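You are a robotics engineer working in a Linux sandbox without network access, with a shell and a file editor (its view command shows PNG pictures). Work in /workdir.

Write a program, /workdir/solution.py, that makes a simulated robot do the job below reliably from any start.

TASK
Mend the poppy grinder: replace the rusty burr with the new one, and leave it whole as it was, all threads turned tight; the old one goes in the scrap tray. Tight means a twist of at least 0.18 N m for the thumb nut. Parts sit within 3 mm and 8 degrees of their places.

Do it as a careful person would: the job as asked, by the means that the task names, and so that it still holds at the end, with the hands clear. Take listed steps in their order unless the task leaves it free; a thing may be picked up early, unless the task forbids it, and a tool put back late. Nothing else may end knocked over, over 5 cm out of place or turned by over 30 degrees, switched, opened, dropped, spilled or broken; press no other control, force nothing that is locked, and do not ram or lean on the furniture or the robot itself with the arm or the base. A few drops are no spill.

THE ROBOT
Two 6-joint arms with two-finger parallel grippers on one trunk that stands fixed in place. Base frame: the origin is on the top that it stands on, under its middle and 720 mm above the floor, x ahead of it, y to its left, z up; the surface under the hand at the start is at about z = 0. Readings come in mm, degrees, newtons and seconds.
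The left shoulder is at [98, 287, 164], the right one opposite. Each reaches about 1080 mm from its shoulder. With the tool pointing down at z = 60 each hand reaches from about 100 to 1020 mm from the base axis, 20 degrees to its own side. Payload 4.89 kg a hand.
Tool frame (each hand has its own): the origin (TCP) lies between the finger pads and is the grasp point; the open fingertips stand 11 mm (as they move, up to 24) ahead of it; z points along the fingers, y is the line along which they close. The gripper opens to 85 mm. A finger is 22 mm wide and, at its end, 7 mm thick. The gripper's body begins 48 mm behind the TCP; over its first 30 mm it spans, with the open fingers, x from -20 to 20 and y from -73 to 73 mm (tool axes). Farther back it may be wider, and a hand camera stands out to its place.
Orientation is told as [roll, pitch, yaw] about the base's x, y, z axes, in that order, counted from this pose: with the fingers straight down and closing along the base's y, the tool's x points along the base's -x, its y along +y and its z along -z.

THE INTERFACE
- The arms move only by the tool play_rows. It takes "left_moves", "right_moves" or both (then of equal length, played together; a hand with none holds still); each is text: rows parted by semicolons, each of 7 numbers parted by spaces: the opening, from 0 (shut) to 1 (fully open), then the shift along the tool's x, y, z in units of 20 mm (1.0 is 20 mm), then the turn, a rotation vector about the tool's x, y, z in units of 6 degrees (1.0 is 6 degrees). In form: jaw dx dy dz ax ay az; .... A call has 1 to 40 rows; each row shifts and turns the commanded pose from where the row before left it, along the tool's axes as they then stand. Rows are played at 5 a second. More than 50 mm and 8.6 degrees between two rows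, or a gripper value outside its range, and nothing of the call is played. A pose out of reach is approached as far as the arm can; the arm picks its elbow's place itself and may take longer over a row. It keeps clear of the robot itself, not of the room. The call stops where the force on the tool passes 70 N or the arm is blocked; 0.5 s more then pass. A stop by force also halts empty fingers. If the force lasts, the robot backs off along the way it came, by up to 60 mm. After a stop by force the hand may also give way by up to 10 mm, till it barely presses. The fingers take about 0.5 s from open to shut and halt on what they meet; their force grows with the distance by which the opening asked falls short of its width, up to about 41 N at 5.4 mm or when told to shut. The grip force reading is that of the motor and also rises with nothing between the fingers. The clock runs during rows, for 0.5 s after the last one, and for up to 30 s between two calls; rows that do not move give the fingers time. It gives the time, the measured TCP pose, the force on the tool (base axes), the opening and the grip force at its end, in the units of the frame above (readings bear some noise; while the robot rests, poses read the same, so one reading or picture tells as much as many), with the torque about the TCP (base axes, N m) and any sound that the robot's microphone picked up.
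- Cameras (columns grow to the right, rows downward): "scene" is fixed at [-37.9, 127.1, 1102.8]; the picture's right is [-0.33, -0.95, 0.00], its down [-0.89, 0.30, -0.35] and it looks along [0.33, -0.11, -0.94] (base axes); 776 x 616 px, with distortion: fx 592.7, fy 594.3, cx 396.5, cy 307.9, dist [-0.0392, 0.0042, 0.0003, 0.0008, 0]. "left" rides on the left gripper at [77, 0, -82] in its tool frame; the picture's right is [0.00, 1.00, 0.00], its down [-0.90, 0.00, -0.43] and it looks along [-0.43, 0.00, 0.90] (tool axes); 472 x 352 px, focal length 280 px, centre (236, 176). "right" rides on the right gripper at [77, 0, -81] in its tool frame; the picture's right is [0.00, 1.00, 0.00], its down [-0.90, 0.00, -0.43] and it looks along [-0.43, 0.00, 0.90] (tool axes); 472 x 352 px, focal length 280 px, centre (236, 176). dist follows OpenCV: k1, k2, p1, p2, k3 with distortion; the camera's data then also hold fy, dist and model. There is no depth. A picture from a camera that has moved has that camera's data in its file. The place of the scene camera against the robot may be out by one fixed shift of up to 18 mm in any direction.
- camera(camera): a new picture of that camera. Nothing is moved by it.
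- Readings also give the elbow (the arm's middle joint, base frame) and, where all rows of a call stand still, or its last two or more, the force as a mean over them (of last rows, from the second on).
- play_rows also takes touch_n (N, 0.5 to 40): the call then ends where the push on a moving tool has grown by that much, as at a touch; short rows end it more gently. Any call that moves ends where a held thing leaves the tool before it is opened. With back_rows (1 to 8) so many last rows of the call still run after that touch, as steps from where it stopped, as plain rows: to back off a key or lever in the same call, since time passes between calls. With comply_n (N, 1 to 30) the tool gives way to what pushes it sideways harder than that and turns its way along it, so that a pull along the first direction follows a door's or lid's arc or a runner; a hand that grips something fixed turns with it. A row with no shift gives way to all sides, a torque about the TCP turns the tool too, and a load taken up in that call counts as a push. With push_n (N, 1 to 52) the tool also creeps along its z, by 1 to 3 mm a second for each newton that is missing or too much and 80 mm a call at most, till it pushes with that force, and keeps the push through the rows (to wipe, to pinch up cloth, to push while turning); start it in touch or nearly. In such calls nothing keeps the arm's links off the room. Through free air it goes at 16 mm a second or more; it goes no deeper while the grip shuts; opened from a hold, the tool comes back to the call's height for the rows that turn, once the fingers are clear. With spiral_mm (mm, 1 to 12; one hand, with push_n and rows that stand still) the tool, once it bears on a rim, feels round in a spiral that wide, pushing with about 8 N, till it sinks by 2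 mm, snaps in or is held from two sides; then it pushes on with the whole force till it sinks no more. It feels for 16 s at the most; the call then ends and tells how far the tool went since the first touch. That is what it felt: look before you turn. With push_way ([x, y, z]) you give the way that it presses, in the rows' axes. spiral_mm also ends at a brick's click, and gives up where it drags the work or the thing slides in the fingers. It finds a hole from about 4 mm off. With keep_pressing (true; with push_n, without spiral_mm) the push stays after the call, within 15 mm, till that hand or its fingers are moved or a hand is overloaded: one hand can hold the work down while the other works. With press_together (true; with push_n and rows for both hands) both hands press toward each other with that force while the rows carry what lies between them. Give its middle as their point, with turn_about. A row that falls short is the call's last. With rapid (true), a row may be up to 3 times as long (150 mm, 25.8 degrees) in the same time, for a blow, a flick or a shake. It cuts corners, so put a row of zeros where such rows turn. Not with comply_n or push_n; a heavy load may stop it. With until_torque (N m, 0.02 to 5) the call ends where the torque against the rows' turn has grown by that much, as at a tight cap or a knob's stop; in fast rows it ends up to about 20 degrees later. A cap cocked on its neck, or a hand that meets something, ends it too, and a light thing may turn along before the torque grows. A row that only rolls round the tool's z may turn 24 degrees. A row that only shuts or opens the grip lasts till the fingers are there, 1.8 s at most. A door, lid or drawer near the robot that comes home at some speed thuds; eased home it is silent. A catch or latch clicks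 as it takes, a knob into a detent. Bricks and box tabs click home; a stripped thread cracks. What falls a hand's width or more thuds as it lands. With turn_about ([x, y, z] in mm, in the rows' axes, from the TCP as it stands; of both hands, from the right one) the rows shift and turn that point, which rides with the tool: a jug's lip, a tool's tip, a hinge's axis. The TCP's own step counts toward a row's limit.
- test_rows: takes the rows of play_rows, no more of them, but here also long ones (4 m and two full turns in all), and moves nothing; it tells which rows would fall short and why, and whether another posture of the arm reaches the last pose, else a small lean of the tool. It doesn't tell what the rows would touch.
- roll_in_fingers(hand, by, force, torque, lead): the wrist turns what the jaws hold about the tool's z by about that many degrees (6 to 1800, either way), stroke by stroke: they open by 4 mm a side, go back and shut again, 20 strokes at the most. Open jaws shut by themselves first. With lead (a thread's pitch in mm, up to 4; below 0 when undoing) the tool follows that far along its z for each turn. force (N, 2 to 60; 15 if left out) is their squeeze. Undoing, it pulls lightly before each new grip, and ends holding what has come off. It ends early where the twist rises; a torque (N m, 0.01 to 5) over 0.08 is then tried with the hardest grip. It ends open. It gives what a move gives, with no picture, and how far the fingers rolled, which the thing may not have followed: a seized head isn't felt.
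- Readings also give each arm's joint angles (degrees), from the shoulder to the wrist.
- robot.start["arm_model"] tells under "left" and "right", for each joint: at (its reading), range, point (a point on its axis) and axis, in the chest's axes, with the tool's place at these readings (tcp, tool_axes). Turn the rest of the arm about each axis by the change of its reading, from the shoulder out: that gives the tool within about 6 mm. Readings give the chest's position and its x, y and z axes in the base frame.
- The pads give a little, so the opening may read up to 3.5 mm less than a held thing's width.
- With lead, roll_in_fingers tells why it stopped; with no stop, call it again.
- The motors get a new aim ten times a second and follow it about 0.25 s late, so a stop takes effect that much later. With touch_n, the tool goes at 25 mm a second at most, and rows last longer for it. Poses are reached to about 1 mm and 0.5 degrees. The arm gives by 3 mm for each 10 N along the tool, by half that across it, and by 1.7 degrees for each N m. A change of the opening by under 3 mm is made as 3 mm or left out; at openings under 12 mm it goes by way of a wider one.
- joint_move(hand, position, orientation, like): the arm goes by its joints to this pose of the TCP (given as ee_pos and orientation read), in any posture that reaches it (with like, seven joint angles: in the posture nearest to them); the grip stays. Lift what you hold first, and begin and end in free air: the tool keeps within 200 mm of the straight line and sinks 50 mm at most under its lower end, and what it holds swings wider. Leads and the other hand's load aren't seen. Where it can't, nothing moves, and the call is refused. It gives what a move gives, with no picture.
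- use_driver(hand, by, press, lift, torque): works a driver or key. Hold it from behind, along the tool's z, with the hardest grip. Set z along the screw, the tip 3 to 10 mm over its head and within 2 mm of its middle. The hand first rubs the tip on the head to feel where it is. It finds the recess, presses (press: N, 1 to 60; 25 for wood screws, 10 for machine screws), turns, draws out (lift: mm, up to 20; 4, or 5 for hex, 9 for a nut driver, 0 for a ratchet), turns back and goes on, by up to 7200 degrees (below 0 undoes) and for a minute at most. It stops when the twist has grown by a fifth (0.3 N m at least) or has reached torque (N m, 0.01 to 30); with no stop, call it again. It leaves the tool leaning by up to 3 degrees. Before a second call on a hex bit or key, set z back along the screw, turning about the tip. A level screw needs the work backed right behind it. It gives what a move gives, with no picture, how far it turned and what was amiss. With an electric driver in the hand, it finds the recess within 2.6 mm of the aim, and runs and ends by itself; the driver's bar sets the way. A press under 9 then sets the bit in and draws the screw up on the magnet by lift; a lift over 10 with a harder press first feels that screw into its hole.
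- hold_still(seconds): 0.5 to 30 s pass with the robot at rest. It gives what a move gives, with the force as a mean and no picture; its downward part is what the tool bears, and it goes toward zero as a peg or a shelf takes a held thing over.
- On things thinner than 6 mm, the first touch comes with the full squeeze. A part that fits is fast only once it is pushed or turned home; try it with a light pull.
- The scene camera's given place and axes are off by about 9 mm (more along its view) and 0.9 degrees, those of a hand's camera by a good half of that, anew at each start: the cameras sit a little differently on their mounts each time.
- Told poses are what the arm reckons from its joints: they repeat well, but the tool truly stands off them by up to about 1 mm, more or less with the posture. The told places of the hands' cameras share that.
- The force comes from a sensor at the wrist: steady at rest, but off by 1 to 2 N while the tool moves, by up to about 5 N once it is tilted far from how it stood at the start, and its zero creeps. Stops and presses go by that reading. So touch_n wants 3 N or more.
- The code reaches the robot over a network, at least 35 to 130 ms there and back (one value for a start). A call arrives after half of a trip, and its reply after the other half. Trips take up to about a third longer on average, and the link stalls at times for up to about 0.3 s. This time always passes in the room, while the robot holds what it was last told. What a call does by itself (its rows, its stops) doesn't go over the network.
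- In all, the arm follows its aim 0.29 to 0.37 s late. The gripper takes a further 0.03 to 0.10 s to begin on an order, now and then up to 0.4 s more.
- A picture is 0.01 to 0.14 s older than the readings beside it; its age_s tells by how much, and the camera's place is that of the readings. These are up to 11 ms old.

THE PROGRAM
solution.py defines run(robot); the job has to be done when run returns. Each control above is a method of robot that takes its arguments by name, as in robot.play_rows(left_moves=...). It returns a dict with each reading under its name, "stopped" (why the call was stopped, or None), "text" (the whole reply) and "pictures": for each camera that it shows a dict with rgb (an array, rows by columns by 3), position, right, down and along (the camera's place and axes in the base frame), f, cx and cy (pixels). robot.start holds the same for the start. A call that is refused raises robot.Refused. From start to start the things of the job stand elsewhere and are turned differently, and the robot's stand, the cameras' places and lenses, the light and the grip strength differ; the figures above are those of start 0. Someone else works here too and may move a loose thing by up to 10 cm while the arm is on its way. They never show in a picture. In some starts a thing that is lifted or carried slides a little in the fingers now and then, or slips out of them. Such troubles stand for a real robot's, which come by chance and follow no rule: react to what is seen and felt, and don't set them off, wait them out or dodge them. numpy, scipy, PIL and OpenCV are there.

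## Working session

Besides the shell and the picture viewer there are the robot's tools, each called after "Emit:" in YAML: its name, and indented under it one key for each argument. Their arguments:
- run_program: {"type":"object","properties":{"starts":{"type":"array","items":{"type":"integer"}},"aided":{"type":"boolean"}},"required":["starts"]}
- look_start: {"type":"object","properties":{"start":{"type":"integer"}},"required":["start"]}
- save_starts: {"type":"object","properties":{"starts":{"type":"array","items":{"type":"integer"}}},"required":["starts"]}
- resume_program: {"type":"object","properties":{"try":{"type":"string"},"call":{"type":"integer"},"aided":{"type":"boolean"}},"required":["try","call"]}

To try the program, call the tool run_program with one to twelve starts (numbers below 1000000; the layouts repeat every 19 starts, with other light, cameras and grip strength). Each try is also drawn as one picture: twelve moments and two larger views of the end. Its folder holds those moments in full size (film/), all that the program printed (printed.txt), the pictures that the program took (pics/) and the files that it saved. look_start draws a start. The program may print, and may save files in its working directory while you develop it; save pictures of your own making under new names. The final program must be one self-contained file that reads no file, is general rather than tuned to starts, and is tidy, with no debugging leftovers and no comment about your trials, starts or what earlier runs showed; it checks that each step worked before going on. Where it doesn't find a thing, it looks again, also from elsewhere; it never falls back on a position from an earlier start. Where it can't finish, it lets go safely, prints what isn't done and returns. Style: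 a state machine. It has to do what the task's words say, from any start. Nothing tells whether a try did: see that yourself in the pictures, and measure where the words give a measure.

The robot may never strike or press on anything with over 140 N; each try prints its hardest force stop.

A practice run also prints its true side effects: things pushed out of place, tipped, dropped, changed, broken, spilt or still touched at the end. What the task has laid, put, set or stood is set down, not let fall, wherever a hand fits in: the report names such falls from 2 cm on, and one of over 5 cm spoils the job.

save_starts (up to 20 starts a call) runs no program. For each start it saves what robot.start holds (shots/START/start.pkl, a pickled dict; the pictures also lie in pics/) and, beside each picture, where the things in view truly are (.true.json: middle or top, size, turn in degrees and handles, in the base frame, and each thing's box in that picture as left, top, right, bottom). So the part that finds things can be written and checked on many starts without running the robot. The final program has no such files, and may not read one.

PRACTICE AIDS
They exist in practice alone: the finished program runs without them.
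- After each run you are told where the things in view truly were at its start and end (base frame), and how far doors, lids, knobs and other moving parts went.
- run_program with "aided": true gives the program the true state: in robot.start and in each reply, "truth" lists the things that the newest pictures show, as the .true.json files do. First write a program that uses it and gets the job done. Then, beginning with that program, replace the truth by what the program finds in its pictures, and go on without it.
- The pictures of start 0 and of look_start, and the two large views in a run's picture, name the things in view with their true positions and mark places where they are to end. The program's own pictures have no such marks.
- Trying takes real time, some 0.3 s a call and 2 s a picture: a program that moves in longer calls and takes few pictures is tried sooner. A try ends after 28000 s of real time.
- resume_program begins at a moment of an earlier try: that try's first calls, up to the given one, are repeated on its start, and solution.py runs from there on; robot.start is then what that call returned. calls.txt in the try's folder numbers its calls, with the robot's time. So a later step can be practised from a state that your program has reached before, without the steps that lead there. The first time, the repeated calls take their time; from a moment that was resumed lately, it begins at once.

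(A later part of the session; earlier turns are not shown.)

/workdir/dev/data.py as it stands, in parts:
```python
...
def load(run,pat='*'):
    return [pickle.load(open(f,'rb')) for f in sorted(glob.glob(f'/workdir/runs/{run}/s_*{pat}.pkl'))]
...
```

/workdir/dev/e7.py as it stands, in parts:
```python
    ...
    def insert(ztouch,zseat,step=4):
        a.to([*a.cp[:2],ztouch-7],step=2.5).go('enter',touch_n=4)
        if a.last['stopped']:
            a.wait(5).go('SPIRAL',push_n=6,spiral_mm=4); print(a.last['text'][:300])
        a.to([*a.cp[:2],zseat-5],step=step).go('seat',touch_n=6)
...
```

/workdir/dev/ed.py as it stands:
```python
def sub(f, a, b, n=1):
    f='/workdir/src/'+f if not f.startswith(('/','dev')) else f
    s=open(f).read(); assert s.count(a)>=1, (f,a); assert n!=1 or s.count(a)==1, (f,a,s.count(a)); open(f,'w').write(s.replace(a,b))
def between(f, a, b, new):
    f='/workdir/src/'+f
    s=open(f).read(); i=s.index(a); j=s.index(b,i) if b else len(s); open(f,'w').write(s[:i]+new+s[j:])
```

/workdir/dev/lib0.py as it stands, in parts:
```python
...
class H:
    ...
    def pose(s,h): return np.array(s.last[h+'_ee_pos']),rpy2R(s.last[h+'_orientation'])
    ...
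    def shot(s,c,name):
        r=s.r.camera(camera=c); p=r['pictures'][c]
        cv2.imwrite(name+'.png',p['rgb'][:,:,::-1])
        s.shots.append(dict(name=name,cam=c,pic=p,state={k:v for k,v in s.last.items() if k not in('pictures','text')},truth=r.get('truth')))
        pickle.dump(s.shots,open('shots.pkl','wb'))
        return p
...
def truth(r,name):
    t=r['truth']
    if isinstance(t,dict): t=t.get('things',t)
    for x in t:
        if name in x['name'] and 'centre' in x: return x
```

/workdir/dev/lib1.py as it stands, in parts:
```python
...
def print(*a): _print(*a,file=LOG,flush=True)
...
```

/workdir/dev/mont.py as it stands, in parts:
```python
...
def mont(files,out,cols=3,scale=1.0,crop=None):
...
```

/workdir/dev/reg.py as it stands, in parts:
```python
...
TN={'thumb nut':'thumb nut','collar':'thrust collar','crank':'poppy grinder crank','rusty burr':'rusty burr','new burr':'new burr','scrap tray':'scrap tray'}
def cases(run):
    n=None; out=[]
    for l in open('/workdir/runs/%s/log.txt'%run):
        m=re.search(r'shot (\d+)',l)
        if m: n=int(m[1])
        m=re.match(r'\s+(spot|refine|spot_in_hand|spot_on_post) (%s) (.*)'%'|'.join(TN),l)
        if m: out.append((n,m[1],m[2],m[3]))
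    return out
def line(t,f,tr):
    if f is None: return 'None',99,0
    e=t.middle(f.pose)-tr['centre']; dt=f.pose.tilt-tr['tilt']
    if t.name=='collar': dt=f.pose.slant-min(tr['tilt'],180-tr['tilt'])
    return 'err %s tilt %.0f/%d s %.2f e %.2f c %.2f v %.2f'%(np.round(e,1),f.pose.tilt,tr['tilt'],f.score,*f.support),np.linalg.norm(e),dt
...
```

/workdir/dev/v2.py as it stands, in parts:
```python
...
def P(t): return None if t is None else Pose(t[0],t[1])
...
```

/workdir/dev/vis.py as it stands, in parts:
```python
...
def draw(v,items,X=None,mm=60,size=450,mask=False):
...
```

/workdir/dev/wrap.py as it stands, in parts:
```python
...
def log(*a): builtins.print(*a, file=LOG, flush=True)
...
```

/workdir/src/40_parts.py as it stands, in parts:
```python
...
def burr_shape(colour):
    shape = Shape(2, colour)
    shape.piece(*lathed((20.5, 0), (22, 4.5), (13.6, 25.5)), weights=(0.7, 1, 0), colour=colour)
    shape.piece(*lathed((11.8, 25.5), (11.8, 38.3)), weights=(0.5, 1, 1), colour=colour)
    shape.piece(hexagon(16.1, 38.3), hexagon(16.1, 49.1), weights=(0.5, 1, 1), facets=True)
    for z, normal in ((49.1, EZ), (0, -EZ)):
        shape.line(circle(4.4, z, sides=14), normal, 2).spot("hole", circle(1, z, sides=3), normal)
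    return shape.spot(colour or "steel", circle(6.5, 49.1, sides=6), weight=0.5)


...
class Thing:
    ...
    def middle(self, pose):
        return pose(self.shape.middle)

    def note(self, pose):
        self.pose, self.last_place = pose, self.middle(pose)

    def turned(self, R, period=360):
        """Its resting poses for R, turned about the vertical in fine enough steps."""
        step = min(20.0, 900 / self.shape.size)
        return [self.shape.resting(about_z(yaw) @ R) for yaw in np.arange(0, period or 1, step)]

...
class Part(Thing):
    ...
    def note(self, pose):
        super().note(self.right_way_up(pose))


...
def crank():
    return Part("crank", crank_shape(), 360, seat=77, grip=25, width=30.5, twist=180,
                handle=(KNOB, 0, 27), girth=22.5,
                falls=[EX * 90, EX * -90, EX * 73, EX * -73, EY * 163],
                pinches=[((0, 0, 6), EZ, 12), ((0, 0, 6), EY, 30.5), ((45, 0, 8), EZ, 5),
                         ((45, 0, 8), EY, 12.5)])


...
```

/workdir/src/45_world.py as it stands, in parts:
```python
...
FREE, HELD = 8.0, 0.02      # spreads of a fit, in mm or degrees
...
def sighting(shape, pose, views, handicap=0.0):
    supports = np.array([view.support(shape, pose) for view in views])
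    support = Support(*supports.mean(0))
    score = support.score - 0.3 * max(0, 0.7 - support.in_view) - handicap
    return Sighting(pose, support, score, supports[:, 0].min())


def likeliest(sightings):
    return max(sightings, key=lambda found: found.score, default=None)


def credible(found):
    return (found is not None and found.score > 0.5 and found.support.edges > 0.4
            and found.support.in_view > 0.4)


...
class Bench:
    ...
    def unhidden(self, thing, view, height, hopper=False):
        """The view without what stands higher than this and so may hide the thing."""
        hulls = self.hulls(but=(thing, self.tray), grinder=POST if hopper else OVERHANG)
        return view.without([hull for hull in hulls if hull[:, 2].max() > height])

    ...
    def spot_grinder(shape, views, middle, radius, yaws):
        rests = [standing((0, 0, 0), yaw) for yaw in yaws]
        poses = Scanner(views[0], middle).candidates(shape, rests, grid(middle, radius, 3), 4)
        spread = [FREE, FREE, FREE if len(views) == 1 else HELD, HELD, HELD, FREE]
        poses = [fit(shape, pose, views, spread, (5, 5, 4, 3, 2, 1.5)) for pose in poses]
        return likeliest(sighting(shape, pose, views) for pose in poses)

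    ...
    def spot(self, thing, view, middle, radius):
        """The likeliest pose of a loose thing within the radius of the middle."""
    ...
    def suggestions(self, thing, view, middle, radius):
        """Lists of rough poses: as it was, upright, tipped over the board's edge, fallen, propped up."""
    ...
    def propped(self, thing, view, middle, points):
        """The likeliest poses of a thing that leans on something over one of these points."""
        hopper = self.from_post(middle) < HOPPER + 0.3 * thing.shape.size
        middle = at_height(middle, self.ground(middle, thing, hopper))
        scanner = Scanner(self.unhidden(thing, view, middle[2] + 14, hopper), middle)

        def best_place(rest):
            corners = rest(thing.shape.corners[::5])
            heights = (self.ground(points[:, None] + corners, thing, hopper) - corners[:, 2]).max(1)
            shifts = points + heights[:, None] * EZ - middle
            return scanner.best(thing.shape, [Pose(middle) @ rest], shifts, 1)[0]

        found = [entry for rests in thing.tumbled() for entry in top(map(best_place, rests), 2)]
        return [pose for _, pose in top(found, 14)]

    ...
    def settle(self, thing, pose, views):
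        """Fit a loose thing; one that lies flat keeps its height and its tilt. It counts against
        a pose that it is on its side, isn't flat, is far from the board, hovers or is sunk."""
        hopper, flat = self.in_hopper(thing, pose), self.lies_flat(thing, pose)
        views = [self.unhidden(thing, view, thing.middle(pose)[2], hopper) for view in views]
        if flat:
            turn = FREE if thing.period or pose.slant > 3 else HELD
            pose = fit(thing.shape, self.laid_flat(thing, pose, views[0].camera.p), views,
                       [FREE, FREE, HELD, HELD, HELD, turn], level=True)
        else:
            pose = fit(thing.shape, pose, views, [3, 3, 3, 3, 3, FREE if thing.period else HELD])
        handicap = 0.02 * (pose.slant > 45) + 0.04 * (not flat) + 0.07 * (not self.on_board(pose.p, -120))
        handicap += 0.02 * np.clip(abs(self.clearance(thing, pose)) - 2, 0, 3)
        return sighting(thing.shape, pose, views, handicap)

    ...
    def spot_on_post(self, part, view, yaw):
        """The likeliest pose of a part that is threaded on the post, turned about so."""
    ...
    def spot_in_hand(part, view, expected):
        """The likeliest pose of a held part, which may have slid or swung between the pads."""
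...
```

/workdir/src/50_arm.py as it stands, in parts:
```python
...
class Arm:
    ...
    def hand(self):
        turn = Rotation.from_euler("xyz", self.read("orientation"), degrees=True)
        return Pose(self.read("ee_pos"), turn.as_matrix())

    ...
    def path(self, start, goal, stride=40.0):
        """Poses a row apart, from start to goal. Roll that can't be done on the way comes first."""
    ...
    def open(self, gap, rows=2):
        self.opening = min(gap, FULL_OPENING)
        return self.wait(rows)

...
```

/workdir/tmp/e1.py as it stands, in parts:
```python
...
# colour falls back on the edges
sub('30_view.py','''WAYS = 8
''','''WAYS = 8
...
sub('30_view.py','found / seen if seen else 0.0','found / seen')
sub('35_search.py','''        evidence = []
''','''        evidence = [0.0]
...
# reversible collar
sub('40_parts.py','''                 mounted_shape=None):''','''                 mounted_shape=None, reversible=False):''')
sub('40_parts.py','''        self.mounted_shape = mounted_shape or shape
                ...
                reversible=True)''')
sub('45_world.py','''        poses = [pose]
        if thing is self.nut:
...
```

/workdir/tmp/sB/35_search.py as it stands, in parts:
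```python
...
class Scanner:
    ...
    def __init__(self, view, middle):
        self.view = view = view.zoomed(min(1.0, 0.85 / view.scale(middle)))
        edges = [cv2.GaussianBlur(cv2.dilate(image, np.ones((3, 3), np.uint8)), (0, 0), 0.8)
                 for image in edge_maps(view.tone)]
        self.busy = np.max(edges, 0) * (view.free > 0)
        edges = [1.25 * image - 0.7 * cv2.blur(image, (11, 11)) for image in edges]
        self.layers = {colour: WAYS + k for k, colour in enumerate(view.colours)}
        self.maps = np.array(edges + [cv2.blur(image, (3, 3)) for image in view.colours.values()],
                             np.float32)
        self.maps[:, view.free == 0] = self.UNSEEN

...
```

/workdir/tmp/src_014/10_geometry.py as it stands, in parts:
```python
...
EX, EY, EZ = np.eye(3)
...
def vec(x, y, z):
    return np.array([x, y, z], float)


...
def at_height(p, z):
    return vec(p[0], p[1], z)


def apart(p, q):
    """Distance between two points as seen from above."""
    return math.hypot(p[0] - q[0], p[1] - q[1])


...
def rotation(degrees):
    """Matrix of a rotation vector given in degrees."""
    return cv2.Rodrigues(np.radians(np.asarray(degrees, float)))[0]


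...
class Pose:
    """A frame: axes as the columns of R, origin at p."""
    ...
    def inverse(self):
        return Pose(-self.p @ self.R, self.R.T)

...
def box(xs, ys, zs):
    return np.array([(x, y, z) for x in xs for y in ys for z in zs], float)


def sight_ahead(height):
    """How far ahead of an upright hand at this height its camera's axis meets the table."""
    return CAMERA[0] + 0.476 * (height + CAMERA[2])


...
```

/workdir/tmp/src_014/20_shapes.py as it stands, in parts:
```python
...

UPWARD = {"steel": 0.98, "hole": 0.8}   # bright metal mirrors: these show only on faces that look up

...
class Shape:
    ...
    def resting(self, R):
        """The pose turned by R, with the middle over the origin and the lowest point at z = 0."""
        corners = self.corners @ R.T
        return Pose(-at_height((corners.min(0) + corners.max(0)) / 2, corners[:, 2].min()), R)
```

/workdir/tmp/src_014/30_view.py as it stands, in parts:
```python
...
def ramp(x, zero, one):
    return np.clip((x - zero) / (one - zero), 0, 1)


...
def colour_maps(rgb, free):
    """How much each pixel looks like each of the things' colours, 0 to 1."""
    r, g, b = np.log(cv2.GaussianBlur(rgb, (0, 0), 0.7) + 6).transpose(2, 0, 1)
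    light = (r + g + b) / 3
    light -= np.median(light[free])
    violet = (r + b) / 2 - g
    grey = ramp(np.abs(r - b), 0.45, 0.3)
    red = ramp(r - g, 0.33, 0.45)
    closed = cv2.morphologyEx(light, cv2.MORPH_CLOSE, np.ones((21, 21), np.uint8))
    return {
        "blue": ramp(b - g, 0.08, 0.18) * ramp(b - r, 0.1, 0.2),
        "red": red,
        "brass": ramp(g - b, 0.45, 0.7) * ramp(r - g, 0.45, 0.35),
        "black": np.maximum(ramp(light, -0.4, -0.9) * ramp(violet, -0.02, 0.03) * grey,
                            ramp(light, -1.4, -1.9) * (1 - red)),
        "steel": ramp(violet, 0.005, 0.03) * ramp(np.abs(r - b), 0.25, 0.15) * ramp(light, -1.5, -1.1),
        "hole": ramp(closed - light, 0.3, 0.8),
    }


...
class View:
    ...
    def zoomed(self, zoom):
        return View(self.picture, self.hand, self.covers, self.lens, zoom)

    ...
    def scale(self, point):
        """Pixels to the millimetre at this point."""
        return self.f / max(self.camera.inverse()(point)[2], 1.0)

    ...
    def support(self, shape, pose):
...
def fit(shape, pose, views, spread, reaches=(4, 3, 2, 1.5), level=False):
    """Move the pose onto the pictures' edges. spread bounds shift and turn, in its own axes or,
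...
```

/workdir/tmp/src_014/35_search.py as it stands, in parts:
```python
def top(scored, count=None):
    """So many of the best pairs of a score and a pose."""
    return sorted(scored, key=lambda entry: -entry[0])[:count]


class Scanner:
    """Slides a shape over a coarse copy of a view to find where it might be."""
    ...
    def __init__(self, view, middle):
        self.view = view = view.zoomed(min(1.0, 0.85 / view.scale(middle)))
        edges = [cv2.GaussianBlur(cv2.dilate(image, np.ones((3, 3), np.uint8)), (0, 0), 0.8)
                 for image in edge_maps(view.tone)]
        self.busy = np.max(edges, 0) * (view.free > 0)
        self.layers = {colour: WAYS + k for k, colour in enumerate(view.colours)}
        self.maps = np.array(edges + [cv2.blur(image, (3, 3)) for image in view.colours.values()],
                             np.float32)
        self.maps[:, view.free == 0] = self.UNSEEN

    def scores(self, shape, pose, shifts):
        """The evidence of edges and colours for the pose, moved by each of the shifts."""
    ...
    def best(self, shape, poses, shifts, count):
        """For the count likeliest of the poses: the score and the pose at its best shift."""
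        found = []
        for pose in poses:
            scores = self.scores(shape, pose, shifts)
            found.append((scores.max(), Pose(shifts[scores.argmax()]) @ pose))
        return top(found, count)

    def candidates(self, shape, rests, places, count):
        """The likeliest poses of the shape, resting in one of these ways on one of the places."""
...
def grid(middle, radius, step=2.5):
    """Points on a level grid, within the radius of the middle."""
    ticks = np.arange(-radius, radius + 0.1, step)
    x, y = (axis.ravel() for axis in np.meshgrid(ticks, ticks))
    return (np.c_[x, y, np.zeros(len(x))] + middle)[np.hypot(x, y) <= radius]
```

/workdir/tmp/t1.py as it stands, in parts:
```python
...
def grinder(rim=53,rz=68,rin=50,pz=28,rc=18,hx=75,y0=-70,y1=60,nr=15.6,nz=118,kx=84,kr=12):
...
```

View /workdir/tmp/o.png

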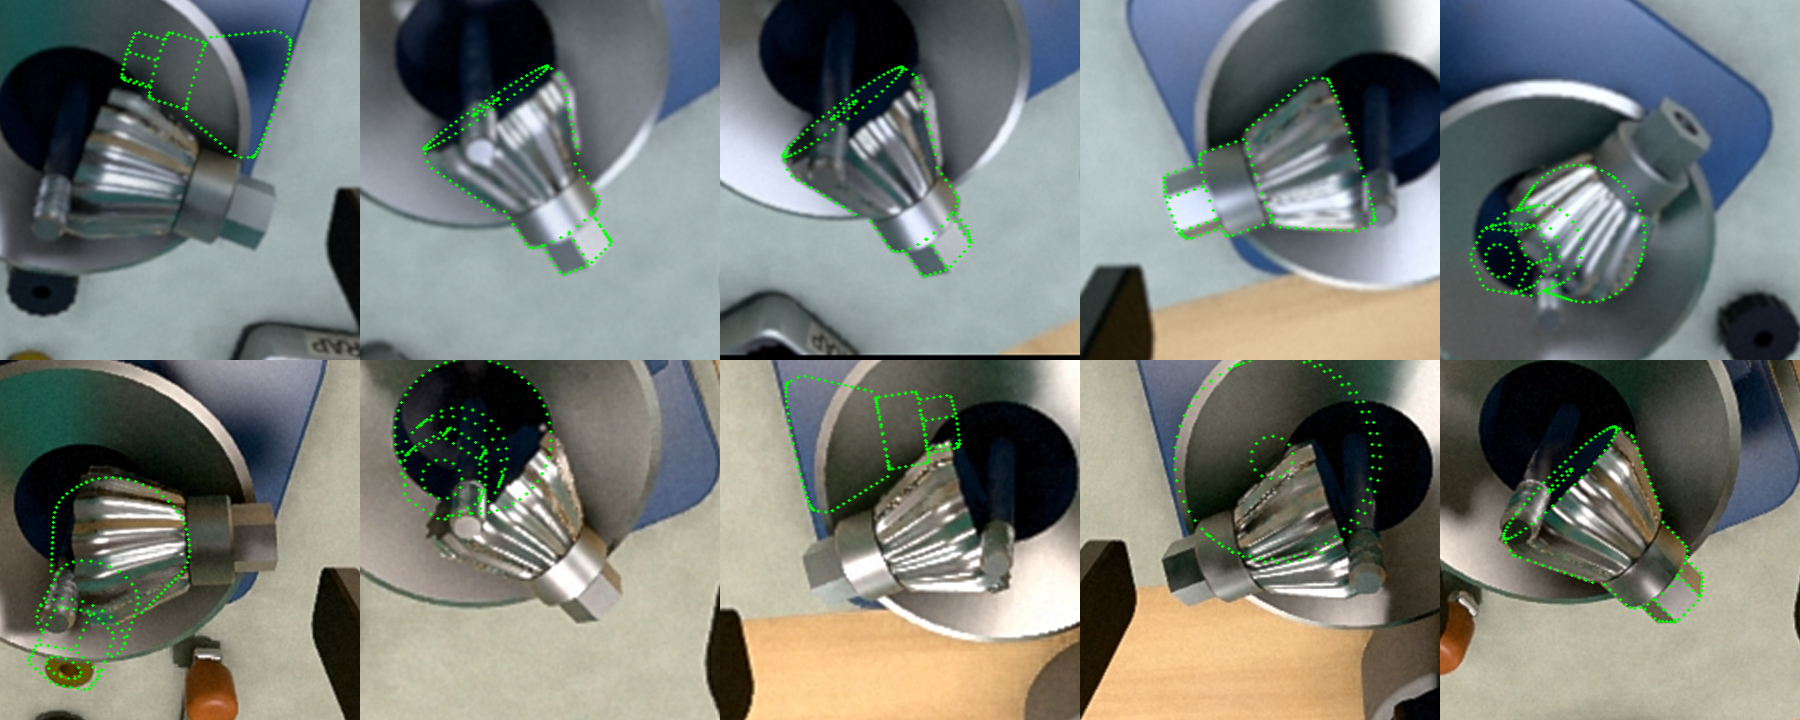

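```bash
cd /workdir && cat > tmp/h2.py <<'E'
import sys; sys.path.insert(0,'dev')
from reg import *
C=[c for c in pickle.load(open('tmp/hop.pkl','rb')) if c[2]=='new burr'][::3]
for run in ['013_start112','013_start115','012_start101','012_start104','012_start108','013_start120']:
    C+=[(run,n,name) for n,kind,name,rest in cases(run) if name=='new burr' and kind=='refine'][:1]
def fl(rgb):
    r, g, b = np.log(cv2.GaussianBlur(rgb.astype(np.float32), (0, 0), 0.7) + 6).transpose(2, 0, 1); light=(r+g+b)/3
    steep=np.hypot(*np.gradient(light))
    return ramp(cv2.medianBlur(cv2.blur(np.minimum(steep,0.08),(5,5)),5),0.035,0.06)*ramp(np.abs(r - b), 0.45, 0.3)
rows=[[],[],[]]
for run,n,name in C:
    b,v=shot(run,n); c=v.truth[name]['centre']
    rows[0].append(draw(v,[],c,45,190))
    z=v.zoomed(min(1,.85/v.scale(np.array(c))))
    for w,r in ((z,2),(v,1)):
        w.rgb=np.dstack([(fl(w.rgb*b.lens.gain)*255).astype(np.uint8)]*3); rows[r].append(draw(w,[],c,45,190))
mont(sum(rows,[]),'tmp/o.png',len(C))
E
python3 tmp/h2.py
```

```text
(no output)
```

View /workdir/tmp/o.png

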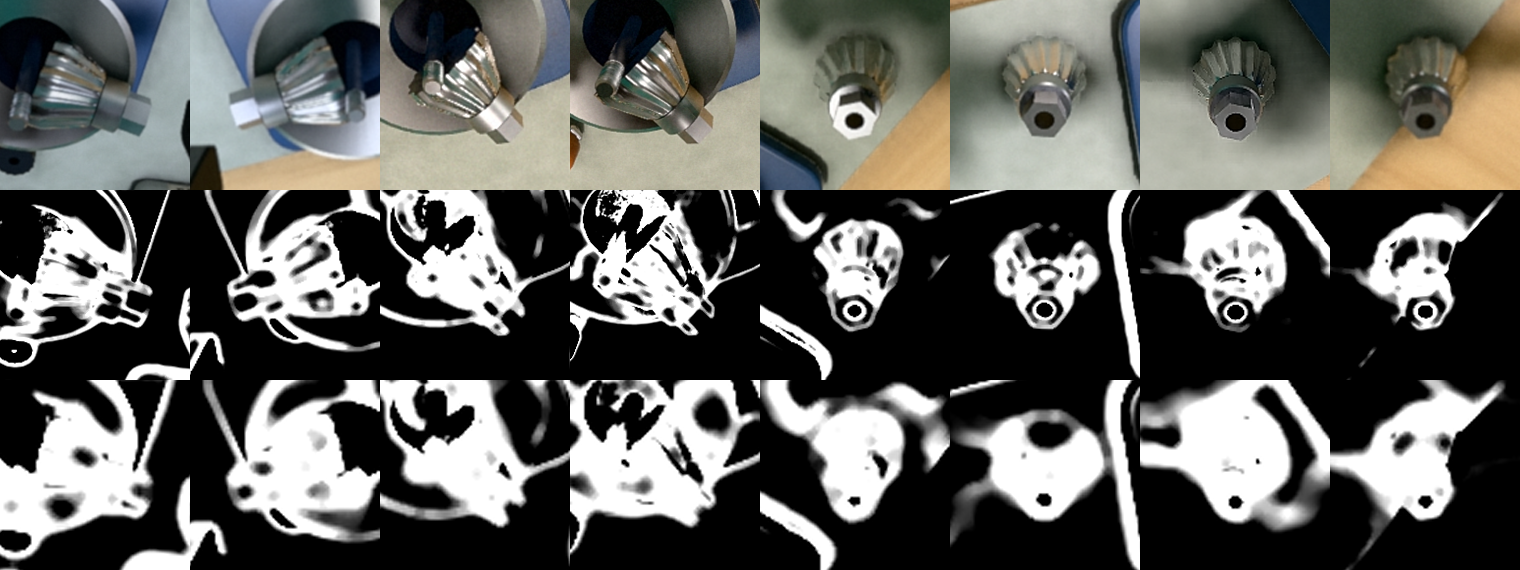

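```bash
cd /workdir && rm -rf tmp/sC tmp/sD && cp -r src tmp/sC && python3 - <<'E'
import sys; sys.path.insert(0,'dev')
from ed import *
D='/workdir/tmp/sC/'
sub(D+'30_view.py','''    return {
        "blue"''','''    streaks = cv2.morphologyEx(np.maximum(light, -0.8), cv2.MORPH_TOPHAT, np.ones((7, 7), np.uint8))
    return {
        "blue"''')
sub(D+'30_view.py','''        "hole": ramp(closed - light, 0.3, 0.8),
''','''        "hole": ramp(closed - light, 0.3, 0.8),
        "glint": ramp(cv2.blur(streaks, (7, 7)), 0.03, 0.12),
''')
sub(D+'20_shapes.py','"hole": 0.8}','"hole": 0.8, "glint": 0.8}')
sub(D+'40_parts.py','weights=(0.7, 1, 0), colour=colour)','weights=(0.7, 1, 0), colour=colour or "glint")')
import shutil; shutil.copytree(D,'/workdir/tmp/sD'); D='/workdir/tmp/sD/'
sub(D+'35_search.py','''        self.layers =''','''        edges = [1.25 * image - 0.7 * cv2.blur(image, (11, 11)) for image in edges]
        self.layers =''')
sub(D+'45_world.py','rests), 2)]','rests), 4)]'); sub(D+'45_world.py','top(found, 14)','top(found, 30)')
E
(SRC=tmp/sC V=1 python3 dev/hop.py new > tmp/c.txt &  SRC=tmp/sD V=1 python3 dev/hop.py new > tmp/d.txt; wait); cat tmp/c.txt tmp/d.txt
```

```text
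014_start122 43 new burr err [-14.3   6.1 -41.3] tilt 105/75 s 0.52 e 0.60 c 0.78 v 0.27
014_start122 46 new burr err [-6.5 -8.2  6.7] tilt 61/75 s 0.43 e 0.32 c 0.76 v 0.89
014_start122 85 new burr err [-1.3 -0.8  2.6] tilt 79/75 s 0.52 e 0.38 c 0.88 v 0.97
014_start128 41 new burr err [ 14.8 -20.9   6.3] tilt 18/85 s 0.53 e 0.33 c 0.93 v 0.89
014_start128 61 new burr err [ 15.8 -11.2   6.2] tilt 101/85 s 0.49 e 0.37 c 0.83 v 0.84
014_start128 62 new burr err [ 23.3 -13.1   0.9] tilt 151/85 s 0.52 e 0.31 c 0.95 v 0.92
new burr 10 good 4 near 4 cpu 0.6
014_start122 43 new burr err [-14.3   6.1 -41.3] tilt 105/75 s 0.52 e 0.60 c 0.78 v 0.27
014_start122 46 new burr err [-6.5 -8.2  6.7] tilt 61/75 s 0.43 e 0.32 c 0.76 v 0.89
014_start122 85 new burr err [-1.3 -0.8  2.6] tilt 79/75 s 0.52 e 0.38 c 0.88 v 0.97
014_start128 43 new burr err [  3.9 -30.4  -3.5] tilt 11/85 s 0.55 e 0.41 c 0.87 v 0.81
new burr 10 good 6 near 6 cpu 0.6
```

```bash
cd /workdir && rm -rf tmp/sE && cp -r tmp/sD tmp/sE && python3 - <<'E'
import sys; sys.path.insert(0,'dev')
from ed import *
D='/workdir/tmp/sE/'
sub(D+'45_world.py','''            pose = fit(thing.shape, pose, views, [3, 3, 3, 3, 3, FREE if thing.period else HELD])
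''','''            pose = fit(thing.shape, pose, views, [3, 3, 3, 5, 5, FREE if thing.period else HELD],
                       (6, 5, 4, 3, 2, 2, 1.5))
''')
E
(SRC=tmp/sD python3 dev/hop.py > tmp/c.txt &  SRC=tmp/sE python3 dev/hop.py > tmp/d.txt; wait); cat tmp/c.txt tmp/d.txt
```

```text
thumb nut 35 good 21 near 32 cpu 0.5
rusty burr 7 good 7 near 7 cpu 0.6
collar 23 good 17 near 20 cpu 0.4
new burr 10 good 6 near 6 cpu 0.6
thumb nut 35 good 21 near 33 cpu 0.6
rusty burr 7 good 7 near 7 cpu 0.7
collar 23 good 17 near 21 cpu 0.4
new burr 10 good 8 near 9 cpu 0.7
```

```bash
cd /workdir && (BAD=1 python3 dev/reg.py '012_*' '013_*' '014_*' > tmp/c.txt &  BAD=1 SRC=tmp/sE python3 dev/reg.py '012_*' '013_*' '014_*' > tmp/d.txt; wait); tail -5 tmp/c.txt; tail -5 tmp/d.txt
```

```text
rusty burr 10 ok 10 median err 0.76 edges 0.61 score 0.74 min 0.65 cpu 0.5
new burr 49 ok 44 median err 0.78 edges 0.62 score 0.71 min -0.14 cpu 0.5
crank 103 ok 93 median err 1.52 edges 0.73 score 0.76 min -0.21 cpu 1.3
collar 53 ok 49 median err 0.98 edges 0.72 score 0.77 min 0.35 cpu 0.2
thumb nut 58 ok 51 median err 0.78 edges 0.67 score 0.74 min -0.21 cpu 0.3
rusty burr 10 ok 10 median err 0.92 edges 0.63 score 0.74 min 0.65 cpu 0.7
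new burr 49 ok 47 median err 0.76 edges 0.62 score 0.71 min -0.12 cpu 0.7
crank 103 ok 95 median err 1.43 edges 0.73 score 0.77 min -0.21 cpu 1.4
collar 53 ok 49 median err 0.95 edges 0.72 score 0.78 min 0.35 cpu 0.2
thumb nut 58 ok 55 median err 0.77 edges 0.68 score 0.74 min -0.21 cpu 0.4
```

```bash
cd /workdir && cat > dev/reg2.py <<'E'
"""Replay far looks, looks at the post and in-hand looks."""
import sys; sys.path.insert(0,'dev')
from reg import *
import collections
st=collections.defaultdict(list); kinds=sys.argv[1].split(',')
for run in sorted(os.path.basename(d) for p in sys.argv[2:] for d in glob.glob('/workdir/runs/'+p)):
    if not os.path.exists('/workdir/runs/%s/v_010.pkl'%run): continue
    cnt=collections.Counter()
    if 'far' in kinds:
        b0,v=shot(run,1); b,_=shot(run,10); tr=v.truth['thumb nut']
        f=b0.spot_grinder(b0.whole,[v],vec(200+sight_ahead(390),70,0),330,range(0,360,8)); st['grinder'].append((credible(f) and apart(f.pose.p,tr['centre'])<15,))
        v.lens=b.lens; v=v.zoomed(1)
        for t in b.things: t.pose=None
        for t in (b.tray,b.new_burr):
            if t.name not in v.truth: continue
            f=b.spot(t,v,b.board((0,75,0)),330); st['overview '+t.name].append((credible(f) and apart(t.middle(f.pose),v.truth[t.name]['centre'])<12,))
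            if credible(f): t.note(f.pose)
    for n,kind,name,rest in cases(run):
        if n<9 or not (kind in kinds or (kind=='spot' and 'far' in kinds)): continue
        d=pickle.load(open('runs/%s/v_%03d.pkl'%(run,n),'rb'))
        if kind=='spot' and (d['hand'][0][2]<250 or cnt[name]>=3): continue
        b,v=shot(run,n); t={t.name:t for t in b.things}[name]; tr=v.truth.get(TN[name])
        if not tr: continue
        if kind=='spot':
            mid=at_height(v.hand((sight_ahead(v.hand.p[2]),0,0)),0)
            if apart(mid,tr['centre'])>160: continue
            cnt[name]+=1; t.pose=None
            f=b.spot(t,v,mid,170); ok=bool(f) and f.score>.42 and apart(t.middle(f.pose),tr['centre'])<22
        elif kind=='spot_on_post':
            f=b.spot_on_post(t,v,b.grinder.yaw); on=apart(tr['centre'],b.grinder.p)<4 or (t is b.crank and abs(apart(tr['centre'],b.grinder.p)-41)<3 and tr['tilt']<10 and tr['centre'][2]>90)
            ok=(credible(f) and line(t,f,tr)[1]<3) if on else not credible(f); kind+=' on' if on else ' off'
        else:
            f=b.spot_in_hand(t,v,P(d['hold'])); p=f.pose if f.support.edges>.4 else v.hand@P(d['hold'])
            s,e,dt=line(t,f._replace(pose=p),tr); ok=e<3 and abs(dt)<6
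            if not ok and os.environ.get('V'): print(run,n,name,d['state'],s)
        st[kind+' '+name].append((ok,))
for k in sorted(st): a=np.array(st[k],float); print(k,'%d/%d'%(a[:,0].sum(),len(a)),end='; ')
print()
E
(python3 dev/reg2.py far,spot_on_post '012_*' '013_*' '014_*' > tmp/c2.txt 2>&1 &  SRC=tmp/sE python3 dev/reg2.py far,spot_on_post '012_*' '013_*' '014_*' > tmp/d2.txt 2>&1; wait); tail -5 tmp/c2.txt; tail -5 tmp/d2.txt
```

```text
Traceback (most recent call last):
  File "/workdir/dev/reg2.py", line 15, in <module>
    if t.name not in v.truth: continue
                     ^^^^^^^
AttributeError: 'View' object has no attribute 'truth'
Traceback (most recent call last):
  File "/workdir/dev/reg2.py", line 15, in <module>
    if t.name not in v.truth: continue
                     ^^^^^^^
AttributeError: 'View' object has no attribute 'truth'
```

```bash
cd /workdir && sed -i 's/v.lens=b.lens; v=v.zoomed(1)/v.lens=b.lens; T=v.truth; v=v.zoomed(1); v.truth=T/' dev/reg2.py; (python3 dev/reg2.py far,spot_on_post '012_*' '013_*' '014_*' > tmp/c2.txt 2>&1 &  SRC=tmp/sE python3 dev/reg2.py far,spot_on_post '012_*' '013_*' '014_*' > tmp/d2.txt 2>&1; wait); tail -5 tmp/c2.txt; tail -5 tmp/d2.txt; grep BAD tmp/d.txt | cut -c1-170
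```

```text
grinder 36/36; overview new burr 36/36; overview scrap tray 15/16; spot collar 10/17; spot crank 31/37; spot new burr 20/26; spot rusty burr 6/11; spot thumb nut 10/30; spot_on_post off collar 40/40; spot_on_post off crank 68/69; spot_on_post off new burr 20/20; spot_on_post off rusty burr 12/12; spot_on_post off thumb nut 40/40; spot_on_post on collar 26/26; spot_on_post on crank 104/131; spot_on_post on new burr 23/25; spot_on_post on rusty burr 1/1; spot_on_post on thumb nut 20/20; 
grinder 36/36; overview new burr 36/36; overview scrap tray 16/16; spot collar 10/17; spot crank 32/37; spot new burr 20/26; spot rusty burr 6/11; spot thumb nut 10/30; spot_on_post off collar 40/40; spot_on_post off crank 68/69; spot_on_post off new burr 20/20; spot_on_post off rusty burr 12/12; spot_on_post off thumb nut 40/40; spot_on_post on collar 26/26; spot_on_post on crank 103/131; spot_on_post on new burr 23/25; spot_on_post on rusty burr 1/1; spot_on_post on thumb nut 20/20; 
BAD 012 109 48 collar | err [ 0.8 -0.6 -0.7] tilt 0/0 s 0.77 e 0.65 c 0.96 v 1.00 | err [ 0.4 -0.8 -0. ] tilt 5/0 s 0.75 e 0.78 c 0.80 v 1.00
BAD 013 112 89 crank | err [-0.3 -4.3 -0.8] tilt 90/73 s 0.67 e 0.52 c 0.94 v 1.00 | err [-0.  -4.4 -0.8] tilt 90/73 s 0.58 e 0.39 c 0.92 v 1.00
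BAD 013 116 23 crank | err [-0.7 -0.5  5.3] tilt 88/93 s 0.66 e 0.57 c 0.95 v 1.00 | err [-0.2 -1.1  3.4] tilt 90/93 s 0.64 e 0.54 c 0.85 v 1.00
BAD 013 117 123 thumb nut | err [-7.1 -2.5  0.5] tilt 12/0 s 0.72 e 0.83 c 0.93 v 0.34 | err [-6.8 -2.5  0.3] tilt 11/0 s 0.24 e 0.42 c 0.47 v 0.17
BAD 013 119 129 new burr | err [19.1 -7.7  1.1] tilt 105/105 s 0.14 e 0.33 c 0.42 v 0.02 | err [16.5 -4.5  1.1] tilt 105/105 s 0.23 e 0.43 c 0.50 v 0.02
BAD 013 120 17 collar | err [-0.2 -1.8  2.5] tilt 118/120 s 0.75 e 0.69 c 0.98 v 0.87 | err [-0.1 -0.   0.7] tilt 116/120 s 0.71 e 0.64 c 0.95 v 0.83
BAD 013 121 47 crank | err [ -1.4 -30.2  31.9] tilt 128/164 s -0.27 e 0.00 c 0.00 v 0.00 | err [-13.7 -30.5  24.9] tilt 163/164 s -0.21 e 0.00 c 0.00 v 0.00
BAD 013 123 123 collar | err [0.9 1.2 1.2] tilt 75/70 s 0.73 e 0.68 c 0.95 v 0.88 | err [0.1 1.  0.1] tilt 75/70 s 0.68 e 0.60 c 0.95 v 0.83
BAD 014 114 92 crank | err [ 0.2 -2.3  0.2] tilt 91/90 s 0.76 e 0.71 c 0.99 v 1.00 | err [-0.3 -2.3  1.5] tilt 91/90 s 0.73 e 0.70 c 0.92 v 1.00
BAD 014 114 157 thumb nut | err [  5.8 -29.   -3. ] tilt 32/90 s -0.25 e 0.00 c 0.00 v 0.00 | err [  3.5 -33.5  -6.9] tilt 0/90 s -0.21 e 0.00 c 0.00 v 0.00
BAD 014 119 162 thumb nut | err [ -0.6 -29.3 -14.7] tilt 17/151 s 0.76 e 0.96 c 1.00 v 0.18 | err [ -0.7 -28.8 -14.4] tilt 21/151 s 0.67 e 0.81 c 1.00 v 0.17
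BAD 014 122 99 new burr | err [27.5 16.  -3.2] tilt 120/75 s -0.03 e 0.24 c 0.31 v 0.13 | err [29.  19.   1.7] tilt 120/75 s -0.12 e 0.12 c 0.16 v 0.06
BAD 014 124 29 crank | err [ 0.2 -1.8 10.5] tilt 152/164 s 0.65 e 0.53 c 0.92 v 1.00 | err [2.2 0.7 1.3] tilt 163/164 s 0.77 e 0.70 c 0.96 v 1.00
BAD 014 124 46 crank | err [  5.1 -28.1  12.2] tilt 150/164 s -0.25 e 0.00 c 0.00 v 0.00 | err [ 19.9 -27.5  24.9] tilt 163/164 s -0.21 e 0.00 c 0.00 v 0.00
BAD 014 124 226 crank | err [-0.6 -0.6  3.5] tilt 92/93 s 0.70 e 0.69 c 0.98 v 1.00 | err [1.  0.5 0.2] tilt 99/93 s 0.74 e 0.67 c 0.98 v 0.97
BAD 014 127 23 crank | err [ 0.  -2.3  3.6] tilt 95/91 s 0.67 e 0.57 c 0.96 v 1.00 | err [ 0.1 -2.1  2.9] tilt 90/91 s 0.67 e 0.52 c 0.95 v 1.00
BAD 014 129 151 collar | err [16.1 -8.5 11.2] tilt 160/83 s 0.64 e 0.51 c 0.95 v 0.70 | err [16.7 -8.8 12.7] tilt 160/83 s 0.35 e 0.37 c 0.50 v 0.63
```

```bash
cd /workdir && cp tmp/sE/*.py src/ && cat > tmp/f1.py <<'E'
import sys; sys.path.insert(0,'dev')
from reg import *
import collections
ims=[]
for run in sorted(os.path.basename(d) for p in sys.argv[1:] for d in glob.glob('/workdir/runs/'+p)):
    cnt=collections.Counter()
    for n,kind,name,rest in cases(run):
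        if n<9 or kind!='spot': continue
        d=pickle.load(open('runs/%s/v_%03d.pkl'%(run,n),'rb'))
        if d['hand'][0][2]<250 or cnt[name]>=3: continue
        b,v=shot(run,n); t={t.name:t for t in b.things}[name]; tr=v.truth.get(TN[name])
        mid=at_height(v.hand((sight_ahead(v.hand.p[2]),0,0)),0)
        if not tr or apart(mid,tr['centre'])>160: continue
        cnt[name]+=1; t.pose=None
        if apart(tr['centre'],b.grinder.p)<52 and tr['centre'][2]>55: continue
        f=b.spot(t,v,mid,170); ok=bool(f) and f.score>.42 and apart(t.middle(f.pose),tr['centre'])<22
        if not ok: print(run,n,name,b.board.inverse()(tr['centre']).round(),line(t,f,tr)[0]); ims.append(draw(v,[(t.shape,f.pose)] if f else [],tr['centre'],130,250))
mont(ims,'tmp/o.png',6)
E
python3 tmp/f1.py '012_*' '013_*' '014_*'
```

```text
013_start121 33 crank [73. 81. 21.] err [-79.8  12.8  24.7] tilt 73/164 s 0.60 e 0.42 c 0.92 v 1.00
013_start121 37 crank [73. 81. 21.] err [-35.1  31.2  19.8] tilt 90/164 s 0.54 e 0.33 c 0.90 v 0.93
014_start114 30 crank [ 67. 106.  21.] err [-89.4   6.6  24.7] tilt 73/164 s 0.59 e 0.40 c 0.92 v 1.00
014_start114 34 crank [ 67. 106.  21.] err [-56.5  26.9  23.6] tilt 0/164 s 0.53 e 0.33 c 0.96 v 0.53
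014_start124 21 crank [66. 67. 20.] err [-66.1  -3.3  25.7] tilt 73/164 s 0.49 e 0.38 c 0.71 v 1.00
```

View /workdir/tmp/o.png

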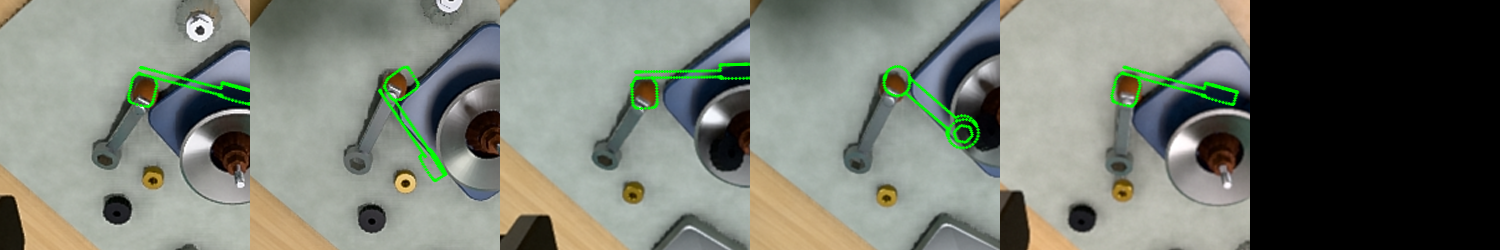

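```bash
cd /workdir && cat > tmp/f2.py <<'E'
import sys; sys.path.insert(0,'dev')
from reg import *
for run,n in (('013_start121',33),('014_start114',30),('014_start124',21)):
    b,v=shot(run,n); t=b.crank; tr=v.truth[TN['crank']]; t.pose=None
    mid=at_height(v.hand((sight_ahead(v.hand.p[2]),0,0)),0)
    sc=Scanner(b.unhidden(t,v,0),mid+25*EZ); pl=grid(at_height(tr['centre'],12),20)
    for s,p in sc.best(t.shape,[Pose(pl.mean(0))@r for r in t.turned(rotation(EY*163))],pl-pl.mean(0),2): print('true %.2f'%s,line(t,b.settle(t,p,[v]),tr)[0])
    print(len(sc.candidates(t.shape,t.turned(rotation(EY*163)),grid(at_height(tr['centre'],12),6),3)))
    for ps in list(b.suggestions(t,v,mid,170))[1:]:
        for p in ps: print('   %.2f'%sc.scores(t.shape,p,np.zeros((1,3)))[0],line(t,b.settle(t,p,[v]),tr)[0])
E
python3 tmp/f2.py
```

```text
true 0.32 err [ -5.1 -19.   24.9] tilt 163/164 s 0.25 e 0.22 c 0.29 v 1.00
true 0.31 err [ -4.4 -18.8  24.9] tilt 163/164 s 0.25 e 0.22 c 0.29 v 1.00
3
   0.54 err [-87.5  -5.5   0.3] tilt 90/164 s 0.43 e 0.44 c 0.72 v 1.00
   0.53 err [-79.8  12.8  24.7] tilt 73/164 s 0.60 e 0.42 c 0.92 v 1.00
   0.52 err [-6.3 -1.3  6.2] tilt 90/164 s 0.45 e 0.43 c 0.69 v 1.00
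   0.43 err [  2.8 -13.2   1. ] tilt 94/164 s 0.37 e 0.25 c 0.84 v 1.00
   0.39 err [  1.9 -19.5   3. ] tilt 73/164 s 0.21 e 0.27 c 0.42 v 1.00
   0.37 err [  3.4 -15.8  -0.4] tilt 92/164 s 0.31 e 0.22 c 0.73 v 1.00
true 0.32 err [-5.4 -3.1 24.9] tilt 163/164 s 0.39 e 0.35 c 0.46 v 1.00
true 0.27 err [-3.3 11.3 24.9] tilt 163/164 s 0.32 e 0.20 c 0.52 v 1.00
3
   0.51 err [-89.4   6.6  24.7] tilt 73/164 s 0.59 e 0.40 c 0.92 v 1.00
   0.49 err [-5.   0.9  5.2] tilt 90/164 s 0.43 e 0.46 c 0.69 v 1.00
   0.51 err [-6.5  2.8  6.9] tilt 88/164 s 0.40 e 0.38 c 0.73 v 1.00
   0.41 err [ -0.5 -12.8   6.2] tilt 90/164 s 0.47 e 0.24 c 0.88 v 1.00
   0.42 err [-0.6 -2.9  6.2] tilt 90/164 s 0.47 e 0.33 c 0.72 v 1.00
   0.38 err [-2.3 -7.9  6.2] tilt 90/164 s 0.43 e 0.28 c 0.71 v 1.00
true 0.33 err [ -9.  -11.3  25.9] tilt 163/164 s 0.37 e 0.33 c 0.43 v 1.00
true 0.30 err [-1.7 -5.1 25.9] tilt 163/164 s 0.34 e 0.31 c 0.40 v 1.00
3
   0.53 err [-77.  -21.9   6.4] tilt 91/164 s 0.38 e 0.43 c 0.59 v 1.00
   0.52 err [-66.2  -2.    8.8] tilt 70/164 s 0.27 e 0.37 c 0.40 v 1.00
   0.50 err [-66.1  -3.3  25.7] tilt 73/164 s 0.49 e 0.38 c 0.71 v 1.00
   0.43 err [-34.7  20.9  18.8] tilt 93/164 s 0.38 e 0.20 c 0.79 v 0.90
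   0.43 err [-28.7  17.2  20.8] tilt 90/164 s 0.43 e 0.26 c 0.88 v 0.49
   0.39 err [-43.7  20.6  19.7] tilt 90/164 s 0.27 e 0.24 c 0.69 v 0.58
```

```bash
cd /workdir && sed -i 's/EY \* 163\]/EY * -164]/' src/40_parts.py && python3 tmp/f1.py '013_start121' '014_start114' '014_start124' 2>&1 | tail -3; python3 - <<'E'
import sys; sys.path.insert(0,'dev')
from v2 import *
c=crank()
for f in c.falls:
    r=c.shape.resting(rotation(f)); print(f,[round(r(h)[:,2].min(),1) for h in c.shape.hulls], c.middle(r).round(1))
E
grep -h "# crank" runs/01[2-4]_*/log.txt | awk '$5<35{print int($5+.5), $9}' | sort | uniq -c | sort -rn | head -12; V=1 python3 dev/reg2.py spot_in_hand '014_*' | cut -c1-150
```

```text
  File "/workdir/dev/mont.py", line 10, in mont
    h=max(i.shape[0] for i in ims); w=max(i.shape[1] for i in ims)
ValueError: max() iterable argument is empty
[90.  0.  0.] [np.float64(0.0), np.float64(8.9), np.float64(3.8), np.float64(10.2)] [ 0.   0.  15.2]
[-90.  -0.  -0.] [np.float64(0.0), np.float64(8.9), np.float64(3.8), np.float64(10.2)] [ 0.   0.  15.2]
[73.  0.  0.] [np.float64(0.0), np.float64(10.1), np.float64(8.6), np.float64(9.8)] [ 0.  -0.9 20.1]
[-73.  -0.  -0.] [np.float64(0.0), np.float64(10.1), np.float64(8.6), np.float64(9.8)] [ 0.   0.9 20.1]
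[  -0. -164.   -0.] [np.float64(0.0), np.float64(8.7), np.float64(0.2), np.float64(37.9)] [-0.5  0.   8.7]
     60 31 0
     29 26 90
     11 21 164
      5 28 73
      4 20 93
      2 26 116
      2 20 164
      2 19 93
      1 34 164
      1 33 93
      1 32 136
      1 31 73
014_start114 97 crank fetch err [ 0.1 -1.4  5.2] tilt 91/91 s 0.66 e 0.53 c 0.98 v 0.79
014_start114 98 crank put_aside err [ 4.4 -1.8  0.3] tilt 0/2 s 0.69 e 0.57 c 0.86 v 0.80
014_start114 125 thumb nut mount err [-8.9 -6.   7.4] tilt 1/50 s 0.41 e 0.15 c 0.91 v 0.80
014_start114 126 thumb nut put_aside err [ 6.4 10.3  6.2] tilt 0/39 s 0.23 e 0.14 c 0.49 v 0.73
014_start114 127 thumb nut put_aside err [11.3 -7.4  6. ] tilt 1/41 s 0.25 e 0.16 c 0.51 v 0.72
014_start114 128 thumb nut put_aside err [ 6.  10.7  5.8] tilt 0/39 s 0.38 e 0.15 c 0.86 v 0.82
014_start118 66 collar fetch err [ 0.7  0.  -4.5] tilt 90/90 s 0.72 e 0.65 c 0.97 v 0.71
014_start118 67 collar put_aside err [0.1 5.  0.7] tilt 180/179 s 0.70 e 0.67 c 0.75 v 0.70
014_start119 50 collar fetch err [ 2.6 -4.2  3.5] tilt 90/89 s 0.60 e 0.50 c 0.94 v 0.62
014_start122 34 rusty burr scrap err [ 2.1  1.  -2.6] tilt 16/18 s 0.74 e 0.57 c 0.99 v 0.75
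014_start123 28 crank fetch err [2.1 1.1 3.3] tilt 163/164 s 0.58 e 0.65 c 0.85 v 0.18
014_start123 98 crank fetch err [-0.8 -2.1  0.1] tilt 78/92 s 0.55 e 0.44 c 0.83 v 0.87
014_start124 220 crank fetch err [ 2.4 -0.7  3.9] tilt 164/164 s 0.51 e 0.60 c 0.78 v 0.18
014_start124 235 crank fetch err [ 2.5  2.  -1.3] tilt 87/93 s 0.60 e 0.44 c 0.98 v 0.89
014_start124 236 crank put_aside err [1.8 5.2 0.7] tilt 0/7 s 0.50 e 0.28 c 0.96 v 0.84
014_start124 264 crank put_aside err [-0.8 -4.1 -0.7] tilt 0/11 s 0.49 e 0.29 c 0.93 v 0.72
014_start125 15 crank take_off err [-1.2  1.6  2.4] tilt 3/5 s 0.52 e 0.60 c 0.45 v 0.64
014_start125 137 crank put_aside err [-1.5 -3.8 -0.7] tilt 1/10 s 0.45 e 0.28 c 0.83 v 0.80
014_start127 26 crank fetch err [-0.5 -1.9  2.7] tilt 90/92 s 0.56 e 0.37 c 0.97 v 0.70
014_start127 27 crank put_aside err [ 1.9 -1.   3.4] tilt 90/91 s 0.54 e 0.34 c 0.96 v 0.55
014_start127 47 rusty burr fetch err [ 3.6  1.5 -0.6] tilt 6/0 s 0.68 e 0.51 c 0.95 v 0.84
014_start127 49 rusty burr scrap err [ 4.   1.4 -1.2] tilt 5/0 s 0.70 e 0.52 c 0.99 v 0.87
014_start127 64 crank fetch err [-1.5 -1.3 -8.6] tilt 84/90 s 0.56 e 0.41 c 0.92 v 0.91
014_start127 65 crank put_aside err [-1.3  9.4 -6.7] tilt 25/17 s 0.65 e 0.53 c 0.95 v 0.95
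014_start128 15 crank take_off err [0.1 2.2 2.9] tilt 3/6 s 0.54 e 0.66 c 0.39 v 0.67
spot_in_hand collar 72/75; spot_in_hand crank 98/113; spot_in_hand new burr 33/33; spot_in_hand rusty burr 20/23; spot_in_hand thumb nut 49/53; 
```

```bash
cd /workdir && python3 - <<'E'
import sys; sys.path.insert(0,'dev')
from ed import *
between('45_world.py','''        pinch = Pose((0, 0, -15))''',None,'''        pinch, scanner = Pose((0, 0, -15)), Scanner(view, view.hand(expected.p))

        def starts(swings, slides):
            poses = [view.hand @ pinch @ Pose(R=rotation(EY * swing)) @ pinch.inverse() @ expected
                     for swing in swings]
            return [pose for _, pose in scanner.best(part.shape, poses, slides, 3)]

        def fitted(start, handicap, play=1.0):
            spread = [0.3 * play, 0.3 * play, 3, 0.8 * play, 0.8 * play, play if part.period else HELD]
            return sighting(part.shape, fit(part.shape, start, [view], spread), [view], handicap)

        slides = box([0], [0], range(-14, 11))
        found = [fitted(view.hand @ expected, 0.0)]
        found += [fitted(start, 0.05) for start in starts(range(-12, 13, 4), slides)]
        if likeliest(found).support.edges < 0.4:
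            slides = box(range(-14, 15, 2), [0], range(-14, 15, 2)) @ view.hand.R.T
            found += [fitted(start, 0.08, 5) for start in starts(range(-90, 91, 6), slides)]
        return likeliest(found)


''')
E
V=1 python3 dev/reg2.py spot_in_hand '014_*' | cut -c1-150 | grep -v "e 0.[4-9]" ; V=1 python3 dev/reg2.py spot_in_hand '012_*' '013_*' | cut -c1-150 | grep -E "mount|spot_in"
```

```text
014_start125 137 crank put_aside err [-1.5 -3.8 -0.7] tilt 1/10 s 0.50 e 0.33 c 0.96 v 0.77
spot_in_hand collar 72/75; spot_in_hand crank 98/113; spot_in_hand new burr 33/33; spot_in_hand rusty burr 20/23; spot_in_hand thumb nut 51/53; 
012_start103 37 crank mount err [-0.5  2.3 -2.4] tilt 7/4 s 0.73 e 0.66 c 0.97 v 0.79
012_start103 44 collar mount err [-0.4 -1.2  1.1] tilt 0/172 s 0.77 e 0.63 c 0.98 v 0.69
spot_in_hand collar 77/80; spot_in_hand crank 107/133; spot_in_hand new burr 50/50; spot_in_hand rusty burr 45/46; spot_in_hand thumb nut 68/68; 
```

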